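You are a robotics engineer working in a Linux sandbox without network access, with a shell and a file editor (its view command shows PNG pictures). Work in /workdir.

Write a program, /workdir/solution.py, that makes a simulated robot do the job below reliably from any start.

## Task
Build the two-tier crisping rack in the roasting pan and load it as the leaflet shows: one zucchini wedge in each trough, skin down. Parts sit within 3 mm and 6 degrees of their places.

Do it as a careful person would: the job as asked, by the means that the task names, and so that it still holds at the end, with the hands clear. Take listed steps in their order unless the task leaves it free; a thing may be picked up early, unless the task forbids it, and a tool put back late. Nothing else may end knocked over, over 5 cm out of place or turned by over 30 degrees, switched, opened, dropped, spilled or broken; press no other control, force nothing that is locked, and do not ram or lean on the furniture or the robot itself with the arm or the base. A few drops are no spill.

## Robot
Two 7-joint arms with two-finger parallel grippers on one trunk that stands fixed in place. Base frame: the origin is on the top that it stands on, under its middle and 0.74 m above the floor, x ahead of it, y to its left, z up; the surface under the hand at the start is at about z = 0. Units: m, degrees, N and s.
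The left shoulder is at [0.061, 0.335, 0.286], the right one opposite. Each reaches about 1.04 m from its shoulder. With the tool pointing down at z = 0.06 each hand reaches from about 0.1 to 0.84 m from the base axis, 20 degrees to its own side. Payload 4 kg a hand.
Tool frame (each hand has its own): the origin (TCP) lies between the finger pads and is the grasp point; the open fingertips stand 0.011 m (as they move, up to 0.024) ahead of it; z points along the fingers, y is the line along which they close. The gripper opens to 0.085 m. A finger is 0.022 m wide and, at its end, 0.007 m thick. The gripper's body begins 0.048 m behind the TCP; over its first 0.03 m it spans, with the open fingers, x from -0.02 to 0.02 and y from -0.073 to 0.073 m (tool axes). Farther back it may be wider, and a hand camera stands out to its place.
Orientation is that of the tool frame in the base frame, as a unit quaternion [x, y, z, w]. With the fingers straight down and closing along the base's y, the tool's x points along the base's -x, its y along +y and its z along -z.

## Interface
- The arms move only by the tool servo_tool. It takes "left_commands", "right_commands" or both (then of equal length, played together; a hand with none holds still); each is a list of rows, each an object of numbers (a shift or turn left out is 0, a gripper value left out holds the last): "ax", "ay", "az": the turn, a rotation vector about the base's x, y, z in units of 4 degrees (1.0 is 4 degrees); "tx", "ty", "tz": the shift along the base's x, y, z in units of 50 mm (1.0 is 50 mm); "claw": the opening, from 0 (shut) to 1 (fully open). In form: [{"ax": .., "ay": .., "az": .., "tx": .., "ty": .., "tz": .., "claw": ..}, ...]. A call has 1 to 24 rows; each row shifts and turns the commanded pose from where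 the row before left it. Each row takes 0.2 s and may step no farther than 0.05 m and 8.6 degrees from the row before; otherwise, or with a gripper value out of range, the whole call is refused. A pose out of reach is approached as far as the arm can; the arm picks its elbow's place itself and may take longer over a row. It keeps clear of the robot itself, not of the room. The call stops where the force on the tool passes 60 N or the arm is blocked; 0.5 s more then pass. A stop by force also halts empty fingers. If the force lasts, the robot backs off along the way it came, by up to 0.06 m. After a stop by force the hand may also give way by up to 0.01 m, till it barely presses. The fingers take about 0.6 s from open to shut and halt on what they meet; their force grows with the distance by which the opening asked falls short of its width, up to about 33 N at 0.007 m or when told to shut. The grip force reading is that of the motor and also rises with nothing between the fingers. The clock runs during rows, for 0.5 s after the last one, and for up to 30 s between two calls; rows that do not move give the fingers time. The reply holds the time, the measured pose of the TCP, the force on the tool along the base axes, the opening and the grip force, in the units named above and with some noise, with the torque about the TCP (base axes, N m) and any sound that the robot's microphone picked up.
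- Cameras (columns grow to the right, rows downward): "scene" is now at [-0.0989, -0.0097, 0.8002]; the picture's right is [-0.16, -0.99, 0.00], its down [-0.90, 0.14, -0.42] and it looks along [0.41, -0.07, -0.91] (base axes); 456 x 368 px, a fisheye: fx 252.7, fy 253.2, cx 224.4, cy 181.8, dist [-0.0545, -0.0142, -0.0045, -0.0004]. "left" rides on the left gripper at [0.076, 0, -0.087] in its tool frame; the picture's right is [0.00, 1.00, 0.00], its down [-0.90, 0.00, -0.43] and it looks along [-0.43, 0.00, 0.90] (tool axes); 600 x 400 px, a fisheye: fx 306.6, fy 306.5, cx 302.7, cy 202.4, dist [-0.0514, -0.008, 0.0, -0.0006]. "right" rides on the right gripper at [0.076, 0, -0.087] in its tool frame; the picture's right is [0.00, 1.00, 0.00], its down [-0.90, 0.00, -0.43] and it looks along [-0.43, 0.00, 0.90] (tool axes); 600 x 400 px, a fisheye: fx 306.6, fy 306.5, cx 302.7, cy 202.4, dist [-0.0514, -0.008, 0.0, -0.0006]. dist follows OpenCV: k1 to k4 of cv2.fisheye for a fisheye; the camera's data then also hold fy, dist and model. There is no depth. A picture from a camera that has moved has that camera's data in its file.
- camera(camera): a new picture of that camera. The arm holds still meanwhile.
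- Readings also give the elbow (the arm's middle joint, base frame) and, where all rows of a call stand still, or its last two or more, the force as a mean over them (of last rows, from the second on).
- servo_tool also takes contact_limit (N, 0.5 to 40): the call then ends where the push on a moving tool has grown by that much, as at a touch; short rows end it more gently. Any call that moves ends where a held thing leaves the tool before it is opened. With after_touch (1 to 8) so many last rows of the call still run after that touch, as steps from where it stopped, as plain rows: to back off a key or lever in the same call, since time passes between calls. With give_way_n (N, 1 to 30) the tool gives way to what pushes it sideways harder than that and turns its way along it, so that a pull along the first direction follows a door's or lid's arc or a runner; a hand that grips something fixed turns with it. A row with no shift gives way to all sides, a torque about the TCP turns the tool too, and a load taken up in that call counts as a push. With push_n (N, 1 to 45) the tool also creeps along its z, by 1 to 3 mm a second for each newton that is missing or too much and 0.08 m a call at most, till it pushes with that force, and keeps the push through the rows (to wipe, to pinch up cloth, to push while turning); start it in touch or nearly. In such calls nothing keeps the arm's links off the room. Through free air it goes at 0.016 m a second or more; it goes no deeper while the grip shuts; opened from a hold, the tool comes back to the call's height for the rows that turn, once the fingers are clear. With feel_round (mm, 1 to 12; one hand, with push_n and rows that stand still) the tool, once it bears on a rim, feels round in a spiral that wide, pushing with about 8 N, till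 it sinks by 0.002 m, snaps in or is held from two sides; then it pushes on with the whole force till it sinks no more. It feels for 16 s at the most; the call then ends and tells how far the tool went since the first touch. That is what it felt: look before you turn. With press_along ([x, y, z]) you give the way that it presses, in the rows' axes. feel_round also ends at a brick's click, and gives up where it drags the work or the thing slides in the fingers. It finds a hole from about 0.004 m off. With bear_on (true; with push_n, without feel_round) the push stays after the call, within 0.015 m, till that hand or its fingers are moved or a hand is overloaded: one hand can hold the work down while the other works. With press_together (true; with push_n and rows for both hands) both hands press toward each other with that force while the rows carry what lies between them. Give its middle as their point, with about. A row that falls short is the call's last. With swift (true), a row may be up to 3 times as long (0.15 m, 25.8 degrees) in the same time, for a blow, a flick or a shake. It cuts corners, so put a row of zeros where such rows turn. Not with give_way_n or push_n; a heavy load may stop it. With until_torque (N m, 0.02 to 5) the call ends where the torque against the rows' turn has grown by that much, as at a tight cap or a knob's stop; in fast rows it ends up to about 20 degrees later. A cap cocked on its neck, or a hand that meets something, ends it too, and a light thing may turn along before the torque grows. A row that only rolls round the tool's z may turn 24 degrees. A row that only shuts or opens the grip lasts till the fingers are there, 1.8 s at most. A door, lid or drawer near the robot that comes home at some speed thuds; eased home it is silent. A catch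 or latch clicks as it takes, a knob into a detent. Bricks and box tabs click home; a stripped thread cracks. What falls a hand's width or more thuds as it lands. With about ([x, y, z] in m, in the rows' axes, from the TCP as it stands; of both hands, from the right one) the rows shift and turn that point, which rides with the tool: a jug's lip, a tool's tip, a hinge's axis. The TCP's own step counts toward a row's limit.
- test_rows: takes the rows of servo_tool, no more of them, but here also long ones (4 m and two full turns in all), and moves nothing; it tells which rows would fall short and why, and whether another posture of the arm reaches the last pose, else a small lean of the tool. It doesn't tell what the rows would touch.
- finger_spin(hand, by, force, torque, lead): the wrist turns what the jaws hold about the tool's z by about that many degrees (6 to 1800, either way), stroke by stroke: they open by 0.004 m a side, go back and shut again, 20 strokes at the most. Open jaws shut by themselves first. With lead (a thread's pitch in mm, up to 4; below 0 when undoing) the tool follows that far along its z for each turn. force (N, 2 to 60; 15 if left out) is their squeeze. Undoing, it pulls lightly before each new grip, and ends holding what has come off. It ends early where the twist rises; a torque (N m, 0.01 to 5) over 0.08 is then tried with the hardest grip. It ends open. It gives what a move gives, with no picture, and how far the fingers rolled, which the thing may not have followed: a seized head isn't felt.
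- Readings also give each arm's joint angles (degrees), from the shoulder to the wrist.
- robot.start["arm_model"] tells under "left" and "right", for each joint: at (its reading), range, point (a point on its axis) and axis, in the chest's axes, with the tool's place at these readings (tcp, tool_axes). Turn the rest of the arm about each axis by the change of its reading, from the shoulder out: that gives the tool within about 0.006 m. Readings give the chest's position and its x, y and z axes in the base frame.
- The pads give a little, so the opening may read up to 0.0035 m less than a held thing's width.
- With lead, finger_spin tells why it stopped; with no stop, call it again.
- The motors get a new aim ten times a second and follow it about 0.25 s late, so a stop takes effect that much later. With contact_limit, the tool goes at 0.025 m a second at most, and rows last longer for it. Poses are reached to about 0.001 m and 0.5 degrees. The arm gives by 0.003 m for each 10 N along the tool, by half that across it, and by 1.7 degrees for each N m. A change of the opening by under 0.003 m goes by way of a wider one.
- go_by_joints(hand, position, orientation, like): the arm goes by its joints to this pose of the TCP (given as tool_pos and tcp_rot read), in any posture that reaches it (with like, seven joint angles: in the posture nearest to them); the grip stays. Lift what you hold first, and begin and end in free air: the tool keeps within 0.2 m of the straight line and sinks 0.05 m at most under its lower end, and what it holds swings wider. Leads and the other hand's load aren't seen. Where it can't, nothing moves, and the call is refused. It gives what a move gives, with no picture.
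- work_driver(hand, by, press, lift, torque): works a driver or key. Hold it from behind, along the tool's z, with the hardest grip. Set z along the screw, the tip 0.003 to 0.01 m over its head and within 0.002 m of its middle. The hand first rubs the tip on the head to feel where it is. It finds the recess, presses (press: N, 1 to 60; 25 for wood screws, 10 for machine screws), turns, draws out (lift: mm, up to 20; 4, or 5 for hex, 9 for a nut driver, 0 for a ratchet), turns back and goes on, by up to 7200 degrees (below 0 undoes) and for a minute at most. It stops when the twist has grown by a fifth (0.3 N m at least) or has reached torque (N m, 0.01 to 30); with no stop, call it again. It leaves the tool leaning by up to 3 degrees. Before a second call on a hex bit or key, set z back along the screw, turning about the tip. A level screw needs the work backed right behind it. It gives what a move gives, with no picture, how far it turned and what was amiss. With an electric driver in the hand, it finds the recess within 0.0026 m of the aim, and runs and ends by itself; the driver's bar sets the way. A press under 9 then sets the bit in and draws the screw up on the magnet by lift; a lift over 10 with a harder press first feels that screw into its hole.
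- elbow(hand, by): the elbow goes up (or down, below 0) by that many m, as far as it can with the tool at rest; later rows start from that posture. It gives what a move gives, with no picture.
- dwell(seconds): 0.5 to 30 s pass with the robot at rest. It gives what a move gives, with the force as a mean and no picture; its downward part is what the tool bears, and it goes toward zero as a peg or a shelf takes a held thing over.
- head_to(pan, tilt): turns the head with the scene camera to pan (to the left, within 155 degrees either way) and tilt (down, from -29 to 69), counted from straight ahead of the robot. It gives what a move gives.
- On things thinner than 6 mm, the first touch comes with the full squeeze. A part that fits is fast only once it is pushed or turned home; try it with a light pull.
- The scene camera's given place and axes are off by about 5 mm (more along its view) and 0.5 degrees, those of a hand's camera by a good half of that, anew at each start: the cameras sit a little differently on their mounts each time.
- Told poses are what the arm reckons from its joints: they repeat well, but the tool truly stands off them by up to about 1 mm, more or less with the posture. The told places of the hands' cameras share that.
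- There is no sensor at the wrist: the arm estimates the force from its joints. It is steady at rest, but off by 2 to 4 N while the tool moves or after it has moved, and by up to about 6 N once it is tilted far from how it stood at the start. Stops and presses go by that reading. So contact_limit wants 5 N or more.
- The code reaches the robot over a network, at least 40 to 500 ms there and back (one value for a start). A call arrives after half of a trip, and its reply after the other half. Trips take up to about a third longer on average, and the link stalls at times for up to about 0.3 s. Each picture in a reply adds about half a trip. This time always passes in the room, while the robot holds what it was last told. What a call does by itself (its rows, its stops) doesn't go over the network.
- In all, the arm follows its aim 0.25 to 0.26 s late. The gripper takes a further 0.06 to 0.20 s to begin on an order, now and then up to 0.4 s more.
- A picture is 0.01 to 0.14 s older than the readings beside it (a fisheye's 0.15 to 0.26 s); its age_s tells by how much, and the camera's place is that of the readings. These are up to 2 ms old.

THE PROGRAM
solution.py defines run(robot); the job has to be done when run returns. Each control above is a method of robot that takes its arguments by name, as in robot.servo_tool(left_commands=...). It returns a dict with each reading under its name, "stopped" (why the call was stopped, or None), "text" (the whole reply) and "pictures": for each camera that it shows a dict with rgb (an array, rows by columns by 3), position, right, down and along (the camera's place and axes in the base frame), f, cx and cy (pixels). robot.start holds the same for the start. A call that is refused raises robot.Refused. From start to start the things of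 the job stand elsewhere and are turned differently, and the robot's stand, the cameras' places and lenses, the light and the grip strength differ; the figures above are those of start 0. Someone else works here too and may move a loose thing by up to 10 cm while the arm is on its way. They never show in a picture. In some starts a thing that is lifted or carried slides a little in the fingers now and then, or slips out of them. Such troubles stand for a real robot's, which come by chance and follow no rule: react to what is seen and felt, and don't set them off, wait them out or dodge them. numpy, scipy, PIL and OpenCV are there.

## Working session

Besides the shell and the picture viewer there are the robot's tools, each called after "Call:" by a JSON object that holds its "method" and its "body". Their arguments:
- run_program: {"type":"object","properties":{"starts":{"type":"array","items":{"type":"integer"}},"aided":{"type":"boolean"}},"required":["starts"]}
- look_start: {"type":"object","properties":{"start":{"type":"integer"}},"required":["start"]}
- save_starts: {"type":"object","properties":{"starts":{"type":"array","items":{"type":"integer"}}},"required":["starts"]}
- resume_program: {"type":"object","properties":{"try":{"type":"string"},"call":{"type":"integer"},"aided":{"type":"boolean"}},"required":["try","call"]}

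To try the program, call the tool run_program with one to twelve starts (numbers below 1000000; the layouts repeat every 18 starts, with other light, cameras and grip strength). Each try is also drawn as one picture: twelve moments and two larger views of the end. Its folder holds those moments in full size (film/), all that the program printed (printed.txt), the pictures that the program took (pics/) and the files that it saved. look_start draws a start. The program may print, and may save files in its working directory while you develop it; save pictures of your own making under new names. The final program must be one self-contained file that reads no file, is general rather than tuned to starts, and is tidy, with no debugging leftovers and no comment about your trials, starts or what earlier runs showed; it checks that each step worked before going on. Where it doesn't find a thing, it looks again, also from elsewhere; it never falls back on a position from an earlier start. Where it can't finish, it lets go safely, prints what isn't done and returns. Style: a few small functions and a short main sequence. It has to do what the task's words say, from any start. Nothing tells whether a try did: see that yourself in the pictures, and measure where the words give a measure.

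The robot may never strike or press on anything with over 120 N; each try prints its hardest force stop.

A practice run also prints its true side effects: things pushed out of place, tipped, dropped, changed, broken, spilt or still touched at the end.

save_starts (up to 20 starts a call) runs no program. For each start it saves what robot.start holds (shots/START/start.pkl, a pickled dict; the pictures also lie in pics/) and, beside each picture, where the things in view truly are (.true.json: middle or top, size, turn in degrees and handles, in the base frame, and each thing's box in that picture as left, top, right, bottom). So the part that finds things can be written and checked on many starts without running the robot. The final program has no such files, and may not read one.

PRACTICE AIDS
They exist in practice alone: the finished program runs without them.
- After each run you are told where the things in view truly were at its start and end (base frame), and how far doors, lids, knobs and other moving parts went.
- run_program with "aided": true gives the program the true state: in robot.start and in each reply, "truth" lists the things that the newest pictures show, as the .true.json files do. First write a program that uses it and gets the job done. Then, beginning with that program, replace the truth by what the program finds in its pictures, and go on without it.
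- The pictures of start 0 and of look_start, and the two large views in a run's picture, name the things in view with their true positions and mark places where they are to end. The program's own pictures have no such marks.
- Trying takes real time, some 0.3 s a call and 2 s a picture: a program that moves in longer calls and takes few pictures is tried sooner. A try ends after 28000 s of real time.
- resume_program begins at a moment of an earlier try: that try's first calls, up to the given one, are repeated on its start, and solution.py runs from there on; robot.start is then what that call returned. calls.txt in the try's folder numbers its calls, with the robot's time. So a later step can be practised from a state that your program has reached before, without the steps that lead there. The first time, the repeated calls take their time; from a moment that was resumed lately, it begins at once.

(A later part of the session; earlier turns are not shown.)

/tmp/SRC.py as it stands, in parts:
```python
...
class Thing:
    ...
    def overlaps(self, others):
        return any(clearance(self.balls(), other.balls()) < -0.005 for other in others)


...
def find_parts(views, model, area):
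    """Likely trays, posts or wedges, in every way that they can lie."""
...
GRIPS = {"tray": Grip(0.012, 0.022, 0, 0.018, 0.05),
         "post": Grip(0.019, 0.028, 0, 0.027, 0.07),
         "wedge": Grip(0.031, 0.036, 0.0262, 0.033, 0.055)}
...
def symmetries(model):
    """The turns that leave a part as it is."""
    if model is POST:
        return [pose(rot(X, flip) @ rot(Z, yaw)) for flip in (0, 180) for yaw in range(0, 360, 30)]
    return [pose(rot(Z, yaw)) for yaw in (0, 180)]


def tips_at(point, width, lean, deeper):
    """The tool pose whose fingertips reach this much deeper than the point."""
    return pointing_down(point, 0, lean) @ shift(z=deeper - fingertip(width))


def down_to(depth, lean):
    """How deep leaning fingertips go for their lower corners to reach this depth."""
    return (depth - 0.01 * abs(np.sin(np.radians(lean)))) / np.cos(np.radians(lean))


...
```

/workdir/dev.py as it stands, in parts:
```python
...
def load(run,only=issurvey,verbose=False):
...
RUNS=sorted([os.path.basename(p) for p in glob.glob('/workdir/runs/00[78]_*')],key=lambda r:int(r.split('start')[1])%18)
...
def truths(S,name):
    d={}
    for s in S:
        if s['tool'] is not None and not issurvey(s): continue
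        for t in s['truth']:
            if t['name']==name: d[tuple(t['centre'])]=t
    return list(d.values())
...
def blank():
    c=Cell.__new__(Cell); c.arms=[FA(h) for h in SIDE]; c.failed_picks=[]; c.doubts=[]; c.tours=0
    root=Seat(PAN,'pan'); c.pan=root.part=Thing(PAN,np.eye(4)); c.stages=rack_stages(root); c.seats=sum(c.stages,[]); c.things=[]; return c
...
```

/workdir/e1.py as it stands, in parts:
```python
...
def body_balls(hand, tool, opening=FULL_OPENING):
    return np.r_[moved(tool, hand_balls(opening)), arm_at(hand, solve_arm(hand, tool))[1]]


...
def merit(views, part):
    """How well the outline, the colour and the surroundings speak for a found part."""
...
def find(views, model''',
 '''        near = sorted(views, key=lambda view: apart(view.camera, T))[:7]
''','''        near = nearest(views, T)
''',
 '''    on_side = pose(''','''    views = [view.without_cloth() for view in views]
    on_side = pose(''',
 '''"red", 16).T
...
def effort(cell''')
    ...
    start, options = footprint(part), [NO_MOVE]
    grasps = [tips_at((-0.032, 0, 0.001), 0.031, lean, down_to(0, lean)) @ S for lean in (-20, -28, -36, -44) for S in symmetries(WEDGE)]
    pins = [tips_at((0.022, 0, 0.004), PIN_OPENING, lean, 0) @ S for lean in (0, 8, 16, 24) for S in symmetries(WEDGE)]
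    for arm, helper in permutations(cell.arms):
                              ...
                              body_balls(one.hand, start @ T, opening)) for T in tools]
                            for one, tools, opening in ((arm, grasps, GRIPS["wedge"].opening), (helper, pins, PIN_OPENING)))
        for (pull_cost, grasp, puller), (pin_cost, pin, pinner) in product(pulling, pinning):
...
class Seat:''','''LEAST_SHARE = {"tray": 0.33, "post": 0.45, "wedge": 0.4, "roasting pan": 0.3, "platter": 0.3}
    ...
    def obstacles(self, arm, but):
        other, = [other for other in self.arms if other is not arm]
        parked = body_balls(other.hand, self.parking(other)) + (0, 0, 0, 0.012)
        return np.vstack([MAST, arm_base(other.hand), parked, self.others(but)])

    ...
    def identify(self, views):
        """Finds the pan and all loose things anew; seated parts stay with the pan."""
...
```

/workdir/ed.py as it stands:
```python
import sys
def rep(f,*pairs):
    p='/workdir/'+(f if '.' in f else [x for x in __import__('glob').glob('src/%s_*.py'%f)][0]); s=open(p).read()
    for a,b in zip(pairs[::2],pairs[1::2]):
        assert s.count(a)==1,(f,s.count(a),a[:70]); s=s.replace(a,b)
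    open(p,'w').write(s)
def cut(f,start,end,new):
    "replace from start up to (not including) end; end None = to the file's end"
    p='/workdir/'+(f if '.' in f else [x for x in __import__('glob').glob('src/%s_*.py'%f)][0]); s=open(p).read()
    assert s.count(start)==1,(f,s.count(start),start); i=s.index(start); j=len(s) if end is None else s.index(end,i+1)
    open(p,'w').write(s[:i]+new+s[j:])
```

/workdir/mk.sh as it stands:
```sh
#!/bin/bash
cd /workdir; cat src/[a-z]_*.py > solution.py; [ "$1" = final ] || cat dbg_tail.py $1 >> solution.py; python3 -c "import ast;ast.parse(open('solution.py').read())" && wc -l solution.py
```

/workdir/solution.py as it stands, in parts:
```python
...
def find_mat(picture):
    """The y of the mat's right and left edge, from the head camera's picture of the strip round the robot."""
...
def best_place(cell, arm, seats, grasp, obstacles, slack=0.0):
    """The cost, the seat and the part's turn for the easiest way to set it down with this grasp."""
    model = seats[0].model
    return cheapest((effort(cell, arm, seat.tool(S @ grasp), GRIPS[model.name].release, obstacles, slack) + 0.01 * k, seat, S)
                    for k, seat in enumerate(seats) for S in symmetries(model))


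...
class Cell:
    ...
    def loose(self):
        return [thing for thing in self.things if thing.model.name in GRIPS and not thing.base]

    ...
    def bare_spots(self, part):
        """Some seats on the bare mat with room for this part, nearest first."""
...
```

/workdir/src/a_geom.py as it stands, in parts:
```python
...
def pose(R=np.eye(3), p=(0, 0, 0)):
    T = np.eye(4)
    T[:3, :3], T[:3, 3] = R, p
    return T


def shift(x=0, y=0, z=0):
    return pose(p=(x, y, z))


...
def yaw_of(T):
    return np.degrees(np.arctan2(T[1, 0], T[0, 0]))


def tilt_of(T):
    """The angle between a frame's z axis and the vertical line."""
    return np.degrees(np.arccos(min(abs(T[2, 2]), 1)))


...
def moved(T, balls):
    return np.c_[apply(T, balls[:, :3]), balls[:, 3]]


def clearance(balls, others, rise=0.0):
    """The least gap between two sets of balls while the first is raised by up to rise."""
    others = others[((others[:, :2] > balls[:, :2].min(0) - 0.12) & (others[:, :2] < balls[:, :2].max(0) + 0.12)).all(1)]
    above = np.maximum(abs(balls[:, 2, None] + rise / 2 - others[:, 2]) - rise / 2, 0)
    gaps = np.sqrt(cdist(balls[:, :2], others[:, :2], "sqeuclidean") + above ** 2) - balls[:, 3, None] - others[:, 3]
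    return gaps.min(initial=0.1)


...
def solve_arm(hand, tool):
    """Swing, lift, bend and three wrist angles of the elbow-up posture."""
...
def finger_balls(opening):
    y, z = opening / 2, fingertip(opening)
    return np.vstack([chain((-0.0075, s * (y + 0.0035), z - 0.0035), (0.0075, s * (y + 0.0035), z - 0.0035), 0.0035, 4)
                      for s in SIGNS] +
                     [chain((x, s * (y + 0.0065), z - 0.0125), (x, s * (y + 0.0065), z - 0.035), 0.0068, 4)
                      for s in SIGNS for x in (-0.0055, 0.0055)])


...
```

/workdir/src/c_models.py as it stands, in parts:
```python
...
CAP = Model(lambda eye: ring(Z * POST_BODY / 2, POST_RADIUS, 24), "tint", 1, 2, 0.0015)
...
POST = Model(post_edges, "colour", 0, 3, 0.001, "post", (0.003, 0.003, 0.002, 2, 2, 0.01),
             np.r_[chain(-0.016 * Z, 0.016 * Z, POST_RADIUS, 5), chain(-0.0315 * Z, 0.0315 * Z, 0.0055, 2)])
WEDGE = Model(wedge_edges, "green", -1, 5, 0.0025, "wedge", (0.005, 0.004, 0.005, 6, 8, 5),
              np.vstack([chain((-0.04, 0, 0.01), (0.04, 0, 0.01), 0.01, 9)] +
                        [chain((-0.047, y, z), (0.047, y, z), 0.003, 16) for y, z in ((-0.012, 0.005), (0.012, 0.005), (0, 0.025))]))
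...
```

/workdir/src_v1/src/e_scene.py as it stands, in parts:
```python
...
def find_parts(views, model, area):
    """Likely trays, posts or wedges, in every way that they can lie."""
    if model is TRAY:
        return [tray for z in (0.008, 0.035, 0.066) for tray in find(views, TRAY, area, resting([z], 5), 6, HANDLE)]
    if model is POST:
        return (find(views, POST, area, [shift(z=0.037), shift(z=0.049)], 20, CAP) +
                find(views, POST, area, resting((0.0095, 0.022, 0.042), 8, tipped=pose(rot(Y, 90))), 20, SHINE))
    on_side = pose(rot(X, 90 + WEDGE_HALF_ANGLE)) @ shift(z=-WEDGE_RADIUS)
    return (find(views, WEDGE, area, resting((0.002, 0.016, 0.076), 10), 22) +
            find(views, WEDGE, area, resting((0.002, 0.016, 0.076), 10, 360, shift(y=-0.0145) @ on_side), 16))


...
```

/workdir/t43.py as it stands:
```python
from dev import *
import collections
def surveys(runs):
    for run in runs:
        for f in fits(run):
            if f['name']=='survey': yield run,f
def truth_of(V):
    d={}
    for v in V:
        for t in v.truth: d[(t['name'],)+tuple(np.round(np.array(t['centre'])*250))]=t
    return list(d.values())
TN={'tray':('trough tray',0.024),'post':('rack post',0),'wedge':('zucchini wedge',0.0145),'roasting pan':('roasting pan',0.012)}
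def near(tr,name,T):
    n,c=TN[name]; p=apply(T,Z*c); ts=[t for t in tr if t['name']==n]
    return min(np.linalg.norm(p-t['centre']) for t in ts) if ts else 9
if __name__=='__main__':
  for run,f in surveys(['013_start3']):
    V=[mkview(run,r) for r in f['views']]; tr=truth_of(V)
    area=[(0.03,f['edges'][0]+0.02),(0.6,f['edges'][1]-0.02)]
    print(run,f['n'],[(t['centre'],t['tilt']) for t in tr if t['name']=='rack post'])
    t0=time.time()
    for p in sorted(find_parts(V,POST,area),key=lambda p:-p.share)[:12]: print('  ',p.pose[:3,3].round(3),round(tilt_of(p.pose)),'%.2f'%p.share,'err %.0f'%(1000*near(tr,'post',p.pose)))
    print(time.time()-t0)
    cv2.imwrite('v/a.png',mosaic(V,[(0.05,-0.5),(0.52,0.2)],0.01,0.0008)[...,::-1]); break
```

```bash
cd /workdir && head -12 src/a_geom.py; ls -la src src_v1; for f in src/*.py; do diff -q $f src_v1/$(basename $f); done; ls runs/029_start5/; head -8 runs/029_start5/solution.py
```

```text
"""Builds the two-tier crisping rack in the roasting pan and loads it with zucchini wedges."""
from collections import namedtuple
from copy import copy
from functools import lru_cache
from itertools import product

import cv2
import numpy as np
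from scipy.spatial.distance import cdist
from scipy.spatial.transform import Rotation

# ---------------------------------------------------------------- poses (4 x 4, m, degrees)
src:
total 88
drwxr-xr-x 2 agent agent 4096 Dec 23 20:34 .
drwxr-xr-x 9 agent agent 4096 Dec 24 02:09 ..
-rw-r--r-- 1 agent agent 5898 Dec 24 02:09 a_geom.py
-rw-r--r-- 1 agent agent 6638 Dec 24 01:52 b_view.py
-rw-r--r-- 1 agent agent 7893 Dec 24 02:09 c_models.py
-rw-r--r-- 1 agent agent 3510 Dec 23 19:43 d_find.py
-rw-r--r-- 1 agent agent 4381 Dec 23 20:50 e_scene.py
-rw-r--r-- 1 agent agent 5135 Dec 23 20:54 f_arm.py
-rw-r--r-- 1 agent agent 9498 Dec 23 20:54 g_plan.py
-rw-r--r-- 1 agent agent 8904 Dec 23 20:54 h_cell.py
-rw-r--r-- 1 agent agent 9204 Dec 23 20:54 i_job.py

src_v1:
total 76
drwxr-xr-x 3 agent agent 4096 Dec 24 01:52 .
drwxr-xr-x 9 agent agent 4096 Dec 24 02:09 ..
-rw-r--r-- 1 agent agent 5898 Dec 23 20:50 a_geom.py
-rw-r--r-- 1 agent agent 5944 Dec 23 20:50 b_view.py
-rw-r--r-- 1 agent agent 7893 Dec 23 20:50 c_models.py
-rw-r--r-- 1 agent agent 3510 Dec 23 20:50 d_find.py
-rw-r--r-- 1 agent agent 4078 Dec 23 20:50 e_scene.py
-rw-r--r-- 1 agent agent 4852 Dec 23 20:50 f_arm.py
-rw-r--r-- 1 agent agent 7280 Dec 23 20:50 g_plan.py
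-rw-r--r-- 1 agent agent 4501 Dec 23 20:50 h_cell.py
-rw-r--r-- 1 agent agent 6325 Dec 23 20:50 i_job.py
drwxr-xr-x 2 agent agent 4096 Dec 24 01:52 src
Files src/b_view.py and src_v1/b_view.py differ
Files src/e_scene.py and src_v1/e_scene.py differ
Files src/f_arm.py and src_v1/f_arm.py differ
Files src/g_plan.py and src_v1/g_plan.py differ
Files src/h_cell.py and src_v1/h_cell.py differ
Files src/i_job.py and src_v1/i_job.py differ
calls.txt
film
film.png
fits.pkl
log.pkl
notes.txt
pics
printed.txt
solution.py
strip.png
"""Builds the two-tier crisping rack in the roasting pan and loads it with zucchini wedges."""
from collections import namedtuple
from copy import copy
from functools import lru_cache, partial
from itertools import islice, product

import cv2
import numpy as np
```

```bash
cd /workdir && cp src_v1/src/a_geom.py src_v1/src/c_models.py src/ && cat src/[a-z]_*.py > /tmp/all.py && diff /tmp/all.py runs/029_start5/solution.py | grep -c '^<'; diff /tmp/all.py runs/029_start5/solution.py | grep '^<' | head -20; cp -r src src_v2 && python3 e1.py && ./mk.sh; cat > t55.py <<'E'
from t45 import *
for run in RUNS:
    V,S=load(run); c=blank(); c.right_edge,c.left_edge=find_mat([s for s in S if s['cam']=='scene'][0]['pic'])
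    t0=time.time(); c.identify(V); t1=time.time()
    tr=sum([truths(S,n) for n in ('rack post','zucchini wedge','trough tray','roasting pan')],[])
    out=['%s%.2f/%.0f'%(t.model.name,t.share,1000*near(tr,t.model.name,t.pose)) for t in c.loose() if near(tr,t.model.name,t.pose)>0.007]
    print('L%d'%(int(run.split('start')[1])%18),len(c.loose()),'%.0fs'%(t1-t0),*out,end=' ')
    for p in c.loose():
        if p.stuck:
            c.things=[t for t in c.things if t is p or t.model is not WEDGE]
            d=plan_drawing(c,p); print('stuck',round(yaw_of(p.pose)),'%.1f'%d.cost,end=' ')
            if d.arm:
                cost,spot,S_=best_place(c,d.arm,list(c.bare_spots(p)),d.grasp,c.obstacles(d.arm,[p]))
                print(d.arm.hand,round(tilt_of(d.grasp)),d.grasp[1,1].round(),round(tilt_of(d.pin)),d.pin[1,1].round(),'%.1f'%cost,spot.pose[:2,3],round(yaw_of(spot.pose@S_)),end='')
    print()
E
python3 t55.py
```

```text
17
< CLOTH_RED, WEDGE_GREEN, MAT_BLUE = 16, 20, 10
< 
< 
<         self.cold = b - r
<     def without_cloth(self):
<         view = copy(self)
<         view.clear = self.clear * (cv2.erode(self.red, np.ones((7, 7), np.uint8)) < CLOTH_RED)
<         return view
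< 
< def coverage(views, points, channel, least):
<     """For each point, the share of the views that show this much of a colour there."""
<     pixels = [view.project(points)[None] for view in views]
<     seen = np.vstack([sample(view.clear, uv) > 0.99 for view, uv in zip(views, pixels)])
<     shown = np.vstack([sample(getattr(view, channel), uv) > least for view, uv in zip(views, pixels)])
<     return (seen & shown).sum(0) / np.maximum(seen.sum(0), 1)
< 
< 
1559 solution.py
L0 14 9s stuck 59 4.3 right 28 1.0 16 -1.0 1.0 [0.19  0.376] 120
L1 14 9s 
L2 13 9s 
L3 14 9s 
L4 14 8s 
L5 14 9s stuck 102 inf 
L6 14 8s 
L7 14 9s 
L8 14 9s 
L9 14 9s post0.20/361 
L10 14 9s wedge0.72/10 stuck 89 inf 
L11 14 10s 
L12 14 10s 
L13 14 9s post0.46/14 stuck 86 3.5 right 28 1.0 16 -1.0 1.1 [0.19  0.468] 120
L14 14 9s 
L15 14 9s wedge0.64/8 
L16 14 9s 
L17 14 10s post0.23/342 
```

```bash
cd /workdir && cat > t56.py <<'E'
from t45 import *
for run in RUNS:
    L=int(run.split('start')[1])%18
    if L not in (2,9,13,17,5): continue
    V,S=load(run); c=blank(); c.right_edge,c.left_edge=find_mat([s for s in S if s['cam']=='scene'][0]['pic'])
    c.identify(V); area=[(0.03,c.right_edge+0.02),(0.6,c.left_edge-0.02)]
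    tr=sum([truths(S,n) for n in ('rack post','zucchini wedge','trough tray','roasting pan')],[])
    print('L',L,len(V),[t['centre'] for t in tr if t['name']=='rack post'],[t.model.name[:2] for t in c.loose()])
    if L==5:
        p=[p for p in c.loose() if p.stuck][0]; c.things=[t for t in c.things if t is p or t.model is not WEDGE]; st=footprint(p); l,r=c.arms
        for lean in (-20,-28,-36,-44):
            T=st@tips_at((-0.032,0,0.001),0.031,lean,down_to(0,lean)); q=solve_arm('right',T)
            print(lean,q.round(),effort(c,r,T,0.036,c.obstacles(r,[p,c.cloth])),clearance(moved(T,finger_balls(0.036)),c.others([p,c.cloth]),0.1),clearance(body_balls('right',T),c.obstacles(r,[p,c.cloth]),0.1),clearance(body_balls('right',T),c.others([p,c.cloth]),0.1))
        continue
    P=find_parts(V,POST,area)
    for p in sorted(P,key=lambda p:-merit(V,p))[:9]: print('    ',p.pose[:3,3].round(3),round(tilt_of(p.pose)),'%.2f %.2f err %.0f'%(p.share,merit(V,p),1000*near(tr,'post',p.pose)),[t.model.name for t in c.things if p.overlaps([t])] )
E
python3 t56.py
```

```text
L 2 9 [[0.267, -0.712, 0.037], [0.123, -0.605, 0.037], [0.129, -0.644, 0.037], [0.149, -0.402, 0.037]] ['tr', 'we', 'we', 'we', 'we', 'we', 'we', 'we', 'we', 'po', 'po', 'po', 'po']
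     [ 0.148 -0.402  0.034] 1 0.83 0.62 err 3 ['post']
     [ 0.129 -0.644  0.035] 0 0.82 0.61 err 2 ['post']
     [ 0.123 -0.605  0.036] 0 0.77 0.52 err 1 ['post']
     [ 0.267 -0.712  0.036] 1 0.74 0.49 err 1 ['post']
     [ 0.424 -0.156  0.009] 88 0.55 0.17 err 371 ['wedge']
     [ 0.444 -0.431  0.048] 1 0.51 0.15 err 297 []
     [ 0.347 -0.149  0.017] 89 0.35 0.13 err 322 ['roasting pan']
     [ 0.444 -0.694  0.036] 4 0.38 0.13 err 178 []
     [ 0.157 -0.166  0.034] 6 0.46 0.13 err 236 []
L 5 9 [[0.11, -0.471, 0.037], [0.432, -0.157, 0.037], [0.151, -0.118, 0.037], [0.11, -0.419, 0.037]] ['tr', 'tr', 'we', 'we', 'we', 'we', 'we', 'we', 'we', 'we', 'po', 'po', 'po', 'po']
-20 [ 67.  71.  39.  14.  54. -42.] inf -0.002286682812601743 0.030328073776368304 0.030328073776368304
-28 [ 65.  66.  54.  26.  40. -54.] inf -0.004693729938221435 0.0290025818839614 0.0290025818839614
-36 [ 62.  64.  64.  46.  31. -76.] inf -0.007095264122988497 0.02821167678880844 0.02821167678880844
-44 [  60.   64.   72.   74.   29. -105.] inf -0.007215688424531561 0.02326963155563854 0.02326963155563854
L 9 9 [[0.485, -0.133, 0.037], [0.477, -0.171, 0.037], [0.141, -0.185, 0.037], [0.208, -0.17, 0.037]] ['tr', 'tr', 'we', 'we', 'we', 'we', 'we', 'we', 'we', 'we', 'po', 'po', 'po', 'po']
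     [ 0.206 -0.17   0.037] 0 0.82 0.63 err 2 ['post']
     [ 0.139 -0.185  0.036] 0 0.81 0.59 err 2 ['post']
     [ 0.476 -0.172  0.036] 1 0.83 0.52 err 2 ['post']
     [0.165 0.188 0.048] 1 0.49 0.20 err 361 ['post']
     [ 0.344 -0.257  0.024] 90 0.54 0.18 err 158 ['tray']
     [ 0.211 -0.254  0.023] 89 0.46 0.13 err 85 ['tray']
     [0.201 0.341 0.01 ] 89 0.49 0.11 err 511 ['platter']
     [ 0.454 -0.339  0.035] 7 0.57 0.11 err 170 []
     [0.348 0.151 0.05 ] 4 0.43 0.09 err 315 []
L 13 8 [[0.127, -0.046, 0.037], [0.101, -0.146, 0.037], [0.121, -0.441, 0.037], [0.11, -0.223, 0.037]] ['tr', 'tr', 'we', 'we', 'we', 'we', 'we', 'we', 'we', 'we', 'po', 'po', 'po', 'po']
     [ 0.1   -0.147  0.037] 1 0.86 0.74 err 2 ['post']
     [ 0.122 -0.44   0.038] 0 0.85 0.67 err 2 ['post']
     [ 0.11  -0.224  0.038] 0 0.87 0.65 err 1 ['post']
     [ 0.134 -0.045  0.049] 1 0.61 0.46 err 14 ['post']
     [ 0.288 -0.549  0.009] 88 0.33 0.15 err 201 []
     [ 0.455 -0.339  0.034] 6 0.65 0.14 err 350 []
     [0.517 0.011 0.049] 2 0.51 0.13 err 394 []
     [0.157 0.023 0.037] 2 0.48 0.13 err 75 []
     [ 0.257 -0.575  0.037] 1 0.29 0.10 err 191 []
L 17 9 [[0.476, -0.26, 0.037], [0.191, -0.516, 0.049], [0.149, -0.32, 0.037], [0.141, -0.589, 0.037]] ['tr', 'tr', 'we', 'we', 'we', 'we', 'we', 'we', 'we', 'we', 'po', 'po', 'po', 'po']
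     [ 0.149 -0.321  0.037] 0 0.82 0.61 err 1 ['post']
     [ 0.141 -0.589  0.037] 1 0.78 0.60 err 1 ['post']
     [ 0.191 -0.517  0.049] 1 0.72 0.41 err 1 ['post']
     [0.381 0.068 0.015] 89 0.62 0.23 err 342 ['post']
     [ 0.212 -0.678  0.044] 89 0.29 0.20 err 115 []
     [ 0.258 -0.675  0.039] 2 0.37 0.17 err 145 []
     [ 0.365 -0.355  0.02 ] 88 0.58 0.14 err 147 ['tray']
     [ 0.212 -0.694  0.006] 90 0.34 0.13 err 130 []
     [ 0.162 -0.137  0.049] 4 0.35 0.11 err 184 []
```

```bash
cd /workdir && cat > e2.py <<'E'
from ed import *
rep('g','''    grasps = [tips_at((-0.032, 0, 0.001), 0.031, lean, down_to(0, lean)) @ S for lean in (-20, -28, -36, -44) for S in symmetries(WEDGE)]
''','''    pulls = [tips_at((x, 0, 0.004), 0.031, lean, down_to(0, lean)) @ S
             for x, lean, S in product((-0.033, -0.028, -0.023), (-20, -28, -36, -44), symmetries(WEDGE))]
''','((arm, grasps, GRIPS','((arm, pulls, GRIPS')
rep('e','''        return (find(views, POST, area, [shift(z=0.037), shift(z=0.049)], 20, CAP) +
''','''        return (find(views, POST, area, [shift(z=0.037)], 14, CAP) + find(views, POST, area, [shift(z=0.049)], 10, CAP) +
''')
E
python3 e2.py; sed -i 's/^for run in RUNS:/for run in [r for r in RUNS if int(r.split("start")[1])%18 in (0,5,10,13)]:/; s/round(tilt_of(d.grasp)),/round(tilt_of(d.grasp)),apply(d.grasp,Z*0.023).round(3),/' t55.py; python3 t55.py
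```

```text
L0 14 10s post0.39/8 stuck 59 3.5 right 28 [-0.031  0.     0.009] 1.0 16 -1.0 0.8 [0.19  0.376] 120
L5 14 10s stuck 102 3.1 right 28 [-0.026  0.     0.009] 1.0 16 -1.0 1.0 [0.166 0.512] 120
L10 14 10s wedge0.72/10 stuck 89 inf 
L13 14 9s stuck 86 2.9 right 28 [-0.031  0.     0.009] 1.0 16 -1.0 0.8 [0.19  0.468] 120
```

```bash
cd /workdir && ./mk.sh
```

```text
1560 solution.py
```

Call:
{"method": "run_program", "body": {"starts": [8,9,11,12,13,14], "aided": true}}

```text
start 8: the program ran to its end; ended at 1597 s after 1090 calls; force stops 0; side effects: none; picture: runs/030_start8/film.png
truly, at the start (base frame, m): roasting pan middle [0.318, 0.272, 0.012], turned -93.0 degrees; trough tray middle [0.28, -0.05, 0.036], turned -90.0 degrees; zucchini wedge middle [0.299, 0.723, 0.015], turned 96.0 degrees; zucchini wedge middle [0.158, 0.584, 0.023], turned 77.0 degrees; zucchini wedge middle [0.168, 0.503, 0.025], turned 87.0 degrees; zucchini wedge middle [0.457, 0.387, 0.015], turned 151.0 degrees; trough tray middle [0.418, -0.05, 0.036], turned -90.0 degrees; zucchini wedge middle [0.199, 0.654, 0.029], turned 100.0 degrees; zucchini wedge middle [0.383, 0.599, 0.028], turned -94.0 degrees; zucchini wedge middle [0.482, 0.623, 0.015], turned 12.0 degrees; zucchini wedge middle [0.322, 0.521, 0.028], turned 48.0 degrees; rack post middle [0.134, 0.042, 0.037], turned 140.0 degrees; rack post middle [0.192, 0.067, 0.049], turned -76.0 degrees; rack post middle [0.101, -0.089, 0.037], turned -5.0 degrees; rack post middle [0.125, -0.011, 0.037], turned -115.0 degrees; rack board middle [0.33, -0.05, 0.013], turned -90.0 degrees
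truly, at the end (base frame, m): roasting pan middle [0.318, 0.272, 0.012], turned -93.0 degrees; trough tray middle [0.32, 0.274, 0.09], turned -93.0 degrees; zucchini wedge middle [0.323, 0.363, 0.088], turned 87.0 degrees; zucchini wedge middle [0.322, 0.31, 0.088], turned -93.0 degrees; zucchini wedge middle [0.317, 0.239, 0.088], turned 87.0 degrees; trough tray middle [0.319, 0.274, 0.028], turned -93.0 degrees; zucchini wedge middle [0.313, 0.186, 0.026], turned -93.0 degrees; zucchini wedge middle [0.314, 0.187, 0.088], turned -93.0 degrees; zucchini wedge middle [0.316, 0.238, 0.026], turned 87.0 degrees; rack post middle [0.362, 0.152, 0.043], turned 137.0 degrees; rack post middle [0.266, 0.156, 0.043], turned -19.0 degrees; rack post middle [0.373, 0.391, 0.043], turned 142.0 degrees; rack post middle [0.277, 0.396, 0.043], turned 150.0 degrees; red napkin middle [0.297, -0.318, 0.02], its own corners [[0.263, -0.262, 0.001], [0.216, -0.331, 0.003], [0.271, -0.399, 0.016], [0.409, -0.234, 0.024]], 24% lying open; draining platter middle [0.32, 0.575, 0.008], turned -90.0 degrees; orange t-shirt middle [0.282, 0.835, 0.032], its own corners (two of the hem, then the upper outer ends) [[0.361, 0.84, 0.001], [0.289, 0.832, 0.001], [0.233, 0.934, 0.001], [0.337, 0.757, 0.001]], the middle of its top edge [0.198, 0.859, 0.005], 21% lying open
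Setback: the wedge has slid too far in the fingers.
Setback: the wedge has slid too far in the fingers.
The rack is built and loaded.

start 9: the program ran to its end; ended at 1993 s after 1369 calls; force stops 0; side effects: kid tee was pushed out of place; picture: runs/030_start9/film.png
truly, at the start (base frame, m): roasting pan middle [0.336, -0.032, 0.012], turned -87.0 degrees; trough tray middle [0.28, -0.35, 0.036], turned -90.0 degrees; zucchini wedge middle [0.259, 0.32, 0.028], turned -131.0 degrees; zucchini wedge middle [0.143, 0.238, 0.015], turned 169.0 degrees; zucchini wedge middle [0.318, 0.199, 0.028], turned 43.0 degrees; zucchini wedge middle [0.114, 0.062, 0.015], turned -1.0 degrees; trough tray middle [0.418, -0.35, 0.036], turned -90.0 degrees; zucchini wedge middle [0.269, 0.436, 0.017], turned 17.0 degrees; zucchini wedge middle [0.492, 0.318, 0.022], turned -67.0 degrees; zucchini wedge middle [0.472, 0.208, 0.015], turned 6.0 degrees; zucchini wedge middle [0.408, 0.432, 0.015], turned -134.0 degrees; rack post middle [0.485, -0.133, 0.037], turned -10.0 degrees; rack post middle [0.477, -0.171, 0.037], turned 9.0 degrees; rack post middle [0.141, -0.185, 0.037], turned 64.0 degrees; rack post middle [0.208, -0.17, 0.037], turned 151.0 degrees; leaflet middle [0.613, -0.018, 0.133], turned -91.0 degrees
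truly, at the end (base frame, m): roasting pan middle [0.336, -0.032, 0.012], turned -87.0 degrees; trough tray middle [0.336, -0.032, 0.09], turned 92.0 degrees; zucchini wedge middle [0.338, -0.12, 0.088], turned 92.0 degrees; zucchini wedge middle [0.336, -0.068, 0.026], turned -88.0 degrees; trough tray middle [0.336, -0.033, 0.028], turned -88.0 degrees; zucchini wedge middle [0.333, 0.003, 0.088], turned -88.0 degrees; zucchini wedge middle [0.339, -0.12, 0.026], turned -87.0 degrees; zucchini wedge middle [0.337, -0.068, 0.088], turned -87.0 degrees; zucchini wedge middle [0.33, 0.057, 0.088], turned -87.0 degrees; rack post middle [0.293, -0.154, 0.043], turned 13.0 degrees; rack post middle [0.389, -0.15, 0.043], turned 58.0 degrees; red napkin middle [0.298, -0.618, 0.02], its own corners [[0.263, -0.562, 0.001], [0.216, -0.631, 0.003], [0.271, -0.699, 0.016], [0.41, -0.534, 0.024]], 24% lying open; carrier cover middle [0.375, 0.83, 0.053], turned -90.0 degrees; horseradish pot middle [0.24, 0.81, 0.021], turned -90.0 degrees; rack board middle [0.33, -0.35, 0.013], turned -90.0 degrees; white pot lid middle [0.16, 0.81, 0.006], turned -90.0 degrees
Setback: the wedge on the upper tray is not in its place.
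Setback: the tray is not where it was.
Setback: no wedge can be taken.
Setback: no wedge can be taken.
Setback: no wedge can be taken.
Not done: wedge on the upper tray missing.

start 11: the program ran to its end; ended at 1805 s after 1103 calls; force stops 0; side effects: kid tee was pushed out of place; picture: runs/030_start11/film.png
truly, at the start (base frame, m): roasting pan middle [0.321, 0.224, 0.012], turned -83.0 degrees; trough tray middle [0.28, -0.1, 0.036], turned -90.0 degrees; zucchini wedge middle [0.154, 0.561, 0.015], turned -179.0 degrees; zucchini wedge middle [0.25, 0.687, 0.023], turned -40.0 degrees; zucchini wedge middle [0.131, 0.441, 0.015], turned -179.0 degrees; zucchini wedge middle [0.482, 0.565, 0.015], turned -179.0 degrees; trough tray middle [0.418, -0.1, 0.036], turned -90.0 degrees; zucchini wedge middle [0.384, 0.605, 0.028], turned -89.0 degrees; zucchini wedge middle [0.383, 0.549, 0.028], turned -94.0 degrees; zucchini wedge middle [0.378, 0.5, 0.028], turned -87.0 degrees; zucchini wedge middle [0.229, 0.507, 0.028], turned -158.0 degrees; rack post middle [0.096, -0.209, 0.037], turned -124.0 degrees; rack post middle [0.099, 0.181, 0.037], turned 39.0 degrees; rack post middle [0.122, -0.075, 0.037], turned 104.0 degrees; rack post middle [0.139, 0.074, 0.037], turned 155.0 degrees; orange t-shirt middle [0.282, 0.786, 0.032], its own corners (two of the hem, then the upper outer ends) [[0.361, 0.79, 0.001], [0.289, 0.782, 0.001], [0.233, 0.884, 0.001], [0.335, 0.708, 0.001]], the middle of its top edge [0.198, 0.808, 0.005], 20% lying open
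truly, at the end (base frame, m): roasting pan middle [0.321, 0.224, 0.012], turned -83.0 degrees; trough tray middle [0.322, 0.223, 0.09], turned -83.0 degrees; zucchini wedge middle [0.332, 0.135, 0.026], turned -82.0 degrees; zucchini wedge middle [0.327, 0.188, 0.088], turned 97.0 degrees; zucchini wedge middle [0.334, 0.136, 0.088], turned 97.0 degrees; trough tray middle [0.321, 0.222, 0.028], turned -83.0 degrees; zucchini wedge middle [0.326, 0.186, 0.026], turned 98.0 degrees; zucchini wedge middle [0.31, 0.31, 0.088], turned 98.0 degrees; rack post middle [0.259, 0.335, 0.043], turned -116.0 degrees; rack post middle [0.289, 0.097, 0.043], turned 136.0 degrees; rack post middle [0.354, 0.348, 0.043], turned -99.0 degrees; rack post middle [0.385, 0.109, 0.043], turned -176.0 degrees; red napkin middle [0.297, -0.368, 0.02], its own corners [[0.263, -0.312, 0.001], [0.216, -0.381, 0.003], [0.271, -0.449, 0.016], [0.409, -0.284, 0.024]], 24% lying open; orange t-shirt middle [0.363, 0.668, 0.023], its own corners (two of the hem, then the upper outer ends) [[0.388, 0.777, 0.002], [0.34, 0.731, 0.001], [0.224, 0.739, 0.001], [0.37, 0.57, 0.011]], the middle of its top edge [0.291, 0.604, 0.022], 32% lying open; draining platter middle [0.32, 0.525, 0.008], turned -90.0 degrees; rack board middle [0.33, -0.1, 0.013], turned -90.0 degrees
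Setback: the fingers landed on something beside the wedge.
Setback: the wedge slipped in the fingers.
Setback: no wedge can be taken.
Setback: no wedge can be taken.
Setback: no wedge can be taken.
Setback: no wedge can be taken.
Setback: no wedge can be taken.
Not done: wedge on the upper tray missing.

start 12: the program ran to its end; ended at 1111 s after 670 calls; force stops 0; side effects: none; picture: runs/030_start12/film.png
truly, at the start (base frame, m): roasting pan middle [0.281, 0.073, 0.012], turned -83.0 degrees; trough tray middle [0.28, -0.25, 0.036], turned -90.0 degrees; zucchini wedge middle [0.348, 0.457, 0.026], turned -22.0 degrees; zucchini wedge middle [0.203, 0.508, 0.015], turned 88.0 degrees; zucchini wedge middle [0.475, 0.507, 0.025], turned 131.0 degrees; zucchini wedge middle [0.318, 0.324, 0.028], turned 94.0 degrees; trough tray middle [0.418, -0.25, 0.036], turned -90.0 degrees; zucchini wedge middle [0.323, 0.554, 0.018], turned 103.0 degrees; zucchini wedge middle [0.492, 0.414, 0.024], turned -90.0 degrees; zucchini wedge middle [0.424, 0.047, 0.015], turned -3.0 degrees; zucchini wedge middle [0.452, 0.356, 0.029], turned -96.0 degrees; rack post middle [0.125, -0.127, 0.037], turned -4.0 degrees; rack post middle [0.436, -0.03, 0.037], turned -115.0 degrees; rack post middle [0.098, 0.028, 0.037], turned -109.0 degrees; rack post middle [0.133, -0.217, 0.037], turned -33.0 degrees; draining platter middle [0.331, 0.373, 0.008], turned -89.0 degrees
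truly, at the end (base frame, m): roasting pan middle [0.281, 0.073, 0.012], turned -83.0 degrees; trough tray middle [0.282, 0.074, 0.09], turned -83.0 degrees; zucchini wedge middle [0.272, 0.16, 0.088], turned -84.0 degrees; zucchini wedge middle [0.285, 0.037, 0.088], turned 96.0 degrees; zucchini wedge middle [0.291, -0.014, 0.026], turned 97.0 degrees; trough tray middle [0.282, 0.074, 0.028], turned -83.0 degrees; zucchini wedge middle [0.278, 0.109, 0.088], turned 96.0 degrees; zucchini wedge middle [0.286, 0.038, 0.026], turned -83.0 degrees; zucchini wedge middle [0.292, -0.014, 0.088], turned -83.0 degrees; rack post middle [0.343, -0.041, 0.043], turned 1.0 degrees; rack post middle [0.22, 0.187, 0.043], turned -50.0 degrees; rack post middle [0.316, 0.198, 0.043], turned -42.0 degrees; rack post middle [0.248, -0.052, 0.043], turned -87.0 degrees; orange t-shirt middle [0.282, 0.636, 0.028], its own corners (two of the hem, then the upper outer ends) [[0.362, 0.641, 0.001], [0.288, 0.636, 0.001], [0.232, 0.734, 0.001], [0.335, 0.559, 0.001]], the middle of its top edge [0.196, 0.66, 0.005], 21% lying open; red napkin middle [0.297, -0.518, 0.02], its own corners [[0.263, -0.462, 0.001], [0.216, -0.531, 0.003], [0.271, -0.599, 0.016], [0.409, -0.434, 0.024]], 24% lying open; rack board middle [0.33, -0.25, 0.013], turned -90.0 degrees
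Setback: the fingers landed on something beside the wedge.
The rack is built and loaded.

start 13: the program ran to its end; ended at 1702 s after 1062 calls; force stops 0; side effects: none; picture: runs/030_start13/film.png
truly, at the start (base frame, m): roasting pan middle [0.304, -0.03, 0.012], turned -88.0 degrees; trough tray middle [0.28, -0.35, 0.036], turned -90.0 degrees; zucchini wedge middle [0.139, 0.067, 0.015], turned -1.0 degrees; zucchini wedge middle [0.331, 0.452, 0.027], turned 175.0 degrees; zucchini wedge middle [0.473, 0.253, 0.015], turned 7.0 degrees; zucchini wedge middle [0.434, 0.109, 0.022], turned 170.0 degrees; trough tray middle [0.418, -0.35, 0.036], turned -90.0 degrees; zucchini wedge middle [0.246, 0.339, 0.025], turned -173.0 degrees; zucchini wedge middle [0.407, 0.43, 0.023], turned -152.0 degrees; zucchini wedge middle [0.14, 0.228, 0.015], turned 56.0 degrees; zucchini wedge middle [0.27, 0.216, 0.028], turned -120.0 degrees; rack post middle [0.127, -0.046, 0.037], turned -148.0 degrees; rack post middle [0.101, -0.146, 0.037], turned 125.0 degrees; rack post middle [0.121, -0.441, 0.037], turned 123.0 degrees; rack post middle [0.11, -0.223, 0.037], turned 12.0 degrees; leaflet middle [0.61, -0.025, 0.133], turned -90.0 degrees
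truly, at the end (base frame, m): roasting pan middle [0.304, -0.03, 0.012], turned -88.0 degrees; trough tray middle [0.305, -0.031, 0.09], turned 93.0 degrees; zucchini wedge middle [0.304, -0.066, 0.026], turned -87.0 degrees; zucchini wedge middle [0.306, -0.066, 0.088], turned 93.0 degrees; zucchini wedge middle [0.302, 0.006, 0.088], turned 93.0 degrees; trough tray middle [0.305, -0.031, 0.028], turned -87.0 degrees; zucchini wedge middle [0.308, -0.118, 0.088], turned 93.0 degrees; zucchini wedge middle [0.309, -0.118, 0.026], turned 93.0 degrees; zucchini wedge middle [0.3, 0.057, 0.088], turned 93.0 degrees; rack post middle [0.359, -0.148, 0.043], turned -169.0 degrees; rack post middle [0.263, -0.153, 0.043], turned 100.0 degrees; rack post middle [0.347, 0.091, 0.043], turned -81.0 degrees; rack post middle [0.251, 0.087, 0.043], turned -76.0 degrees; orange t-shirt middle [0.282, 0.526, 0.024], its own corners (two of the hem, then the upper outer ends) [[0.363, 0.541, 0.002], [0.289, 0.535, 0.002], [0.232, 0.635, 0.001], [0.331, 0.439, 0.001]], the middle of its top edge [0.196, 0.558, 0.005], 22% lying open; red napkin middle [0.297, -0.618, 0.02], its own corners [[0.263, -0.562, 0.001], [0.216, -0.631, 0.003], [0.271, -0.699, 0.016], [0.409, -0.534, 0.024]], 24% lying open; carrier cover middle [0.375, 0.83, 0.053], turned -90.0 degrees
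Setback: the right hand did not get there: stopped in row 8 (right hand): the held thing left the tool; the commanded pose is now the measured one.
Setback: the left hand did not get there: it fell short.
The rack is built and loaded.

start 14: the program ran to its end; ended at 1774 s after 1198 calls; force stops 0; side effects: none; picture: runs/030_start14/film.png
truly, at the start (base frame, m): roasting pan middle [0.31, 0.175, 0.012], turned -90.0 degrees; trough tray middle [0.28, -0.15, 0.036], turned -90.0 degrees; zucchini wedge middle [0.387, 0.455, 0.021], turned -5.0 degrees; zucchini wedge middle [0.271, 0.442, 0.028], turned 91.0 degrees; zucchini wedge middle [0.251, 0.615, 0.015], turned 101.0 degrees; zucchini wedge middle [0.219, 0.394, 0.028], turned -93.0 degrees; trough tray middle [0.418, -0.15, 0.036], turned -90.0 degrees; zucchini wedge middle [0.406, 0.638, 0.022], turned -12.0 degrees; zucchini wedge middle [0.162, 0.564, 0.015], turned 164.0 degrees; zucchini wedge middle [0.446, 0.124, 0.015], turned 136.0 degrees; zucchini wedge middle [0.489, 0.435, 0.023], turned -69.0 degrees; rack post middle [0.115, -0.031, 0.037], turned -145.0 degrees; rack post middle [0.136, -0.238, 0.037], turned -34.0 degrees; rack post middle [0.183, -0.077, 0.049], turned -6.0 degrees; rack post middle [0.208, 0.015, 0.037], turned -42.0 degrees; leaflet middle [0.611, 0.176, 0.133], turned -89.0 degrees
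truly, at the end (base frame, m): roasting pan middle [0.31, 0.175, 0.012], turned -90.0 degrees; trough tray middle [0.31, 0.175, 0.09], turned -90.0 degrees; zucchini wedge middle [0.391, 0.45, 0.021], turned 0.0 degrees; zucchini wedge middle [0.307, 0.087, 0.088], turned 90.0 degrees; zucchini wedge middle [0.31, 0.211, 0.088], turned 90.0 degrees; zucchini wedge middle [0.31, 0.263, 0.088], turned -90.0 degrees; trough tray middle [0.31, 0.174, 0.028], turned -90.0 degrees; zucchini wedge middle [0.309, 0.086, 0.026], turned 90.0 degrees; zucchini wedge middle [0.309, 0.138, 0.026], turned -90.0 degrees; rack post middle [0.358, 0.054, 0.043], turned -180.0 degrees; rack post middle [0.261, 0.054, 0.043], turned -121.0 degrees; rack post middle [0.359, 0.294, 0.043], turned 78.0 degrees; rack post middle [0.263, 0.295, 0.043], turned -33.0 degrees; red napkin middle [0.298, -0.418, 0.02], its own corners [[0.263, -0.362, 0.001], [0.216, -0.431, 0.003], [0.271, -0.499, 0.016], [0.41, -0.334, 0.024]], 24% lying open; orange t-shirt middle [0.282, 0.736, 0.031], its own corners (two of the hem, then the upper outer ends) [[0.361, 0.74, 0.001], [0.289, 0.732, 0.001], [0.233, 0.834, 0.001], [0.336, 0.66, 0.001]], the middle of its top edge [0.198, 0.759, 0.005], 20% lying open; draining platter middle [0.32, 0.475, 0.008], turned -90.0 degrees
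Setback: the tray is not where it was.
Setback: the left hand did not get there: stopped in row 8 (left hand): the held thing left the tool; the commanded pose is now the measured one.
Setback: the fingers landed on something beside the wedge.
Setback: the right hand did not get there: stopped in row 4 (right hand): the held thing left the tool; the commanded pose is now the measured one.
Setback: the fingers landed on something beside the wedge.
Setback: the fingers landed on something beside the wedge.
Setback: the fingers landed on something beside the wedge.
Not done: wedge on the upper tray missing.
```

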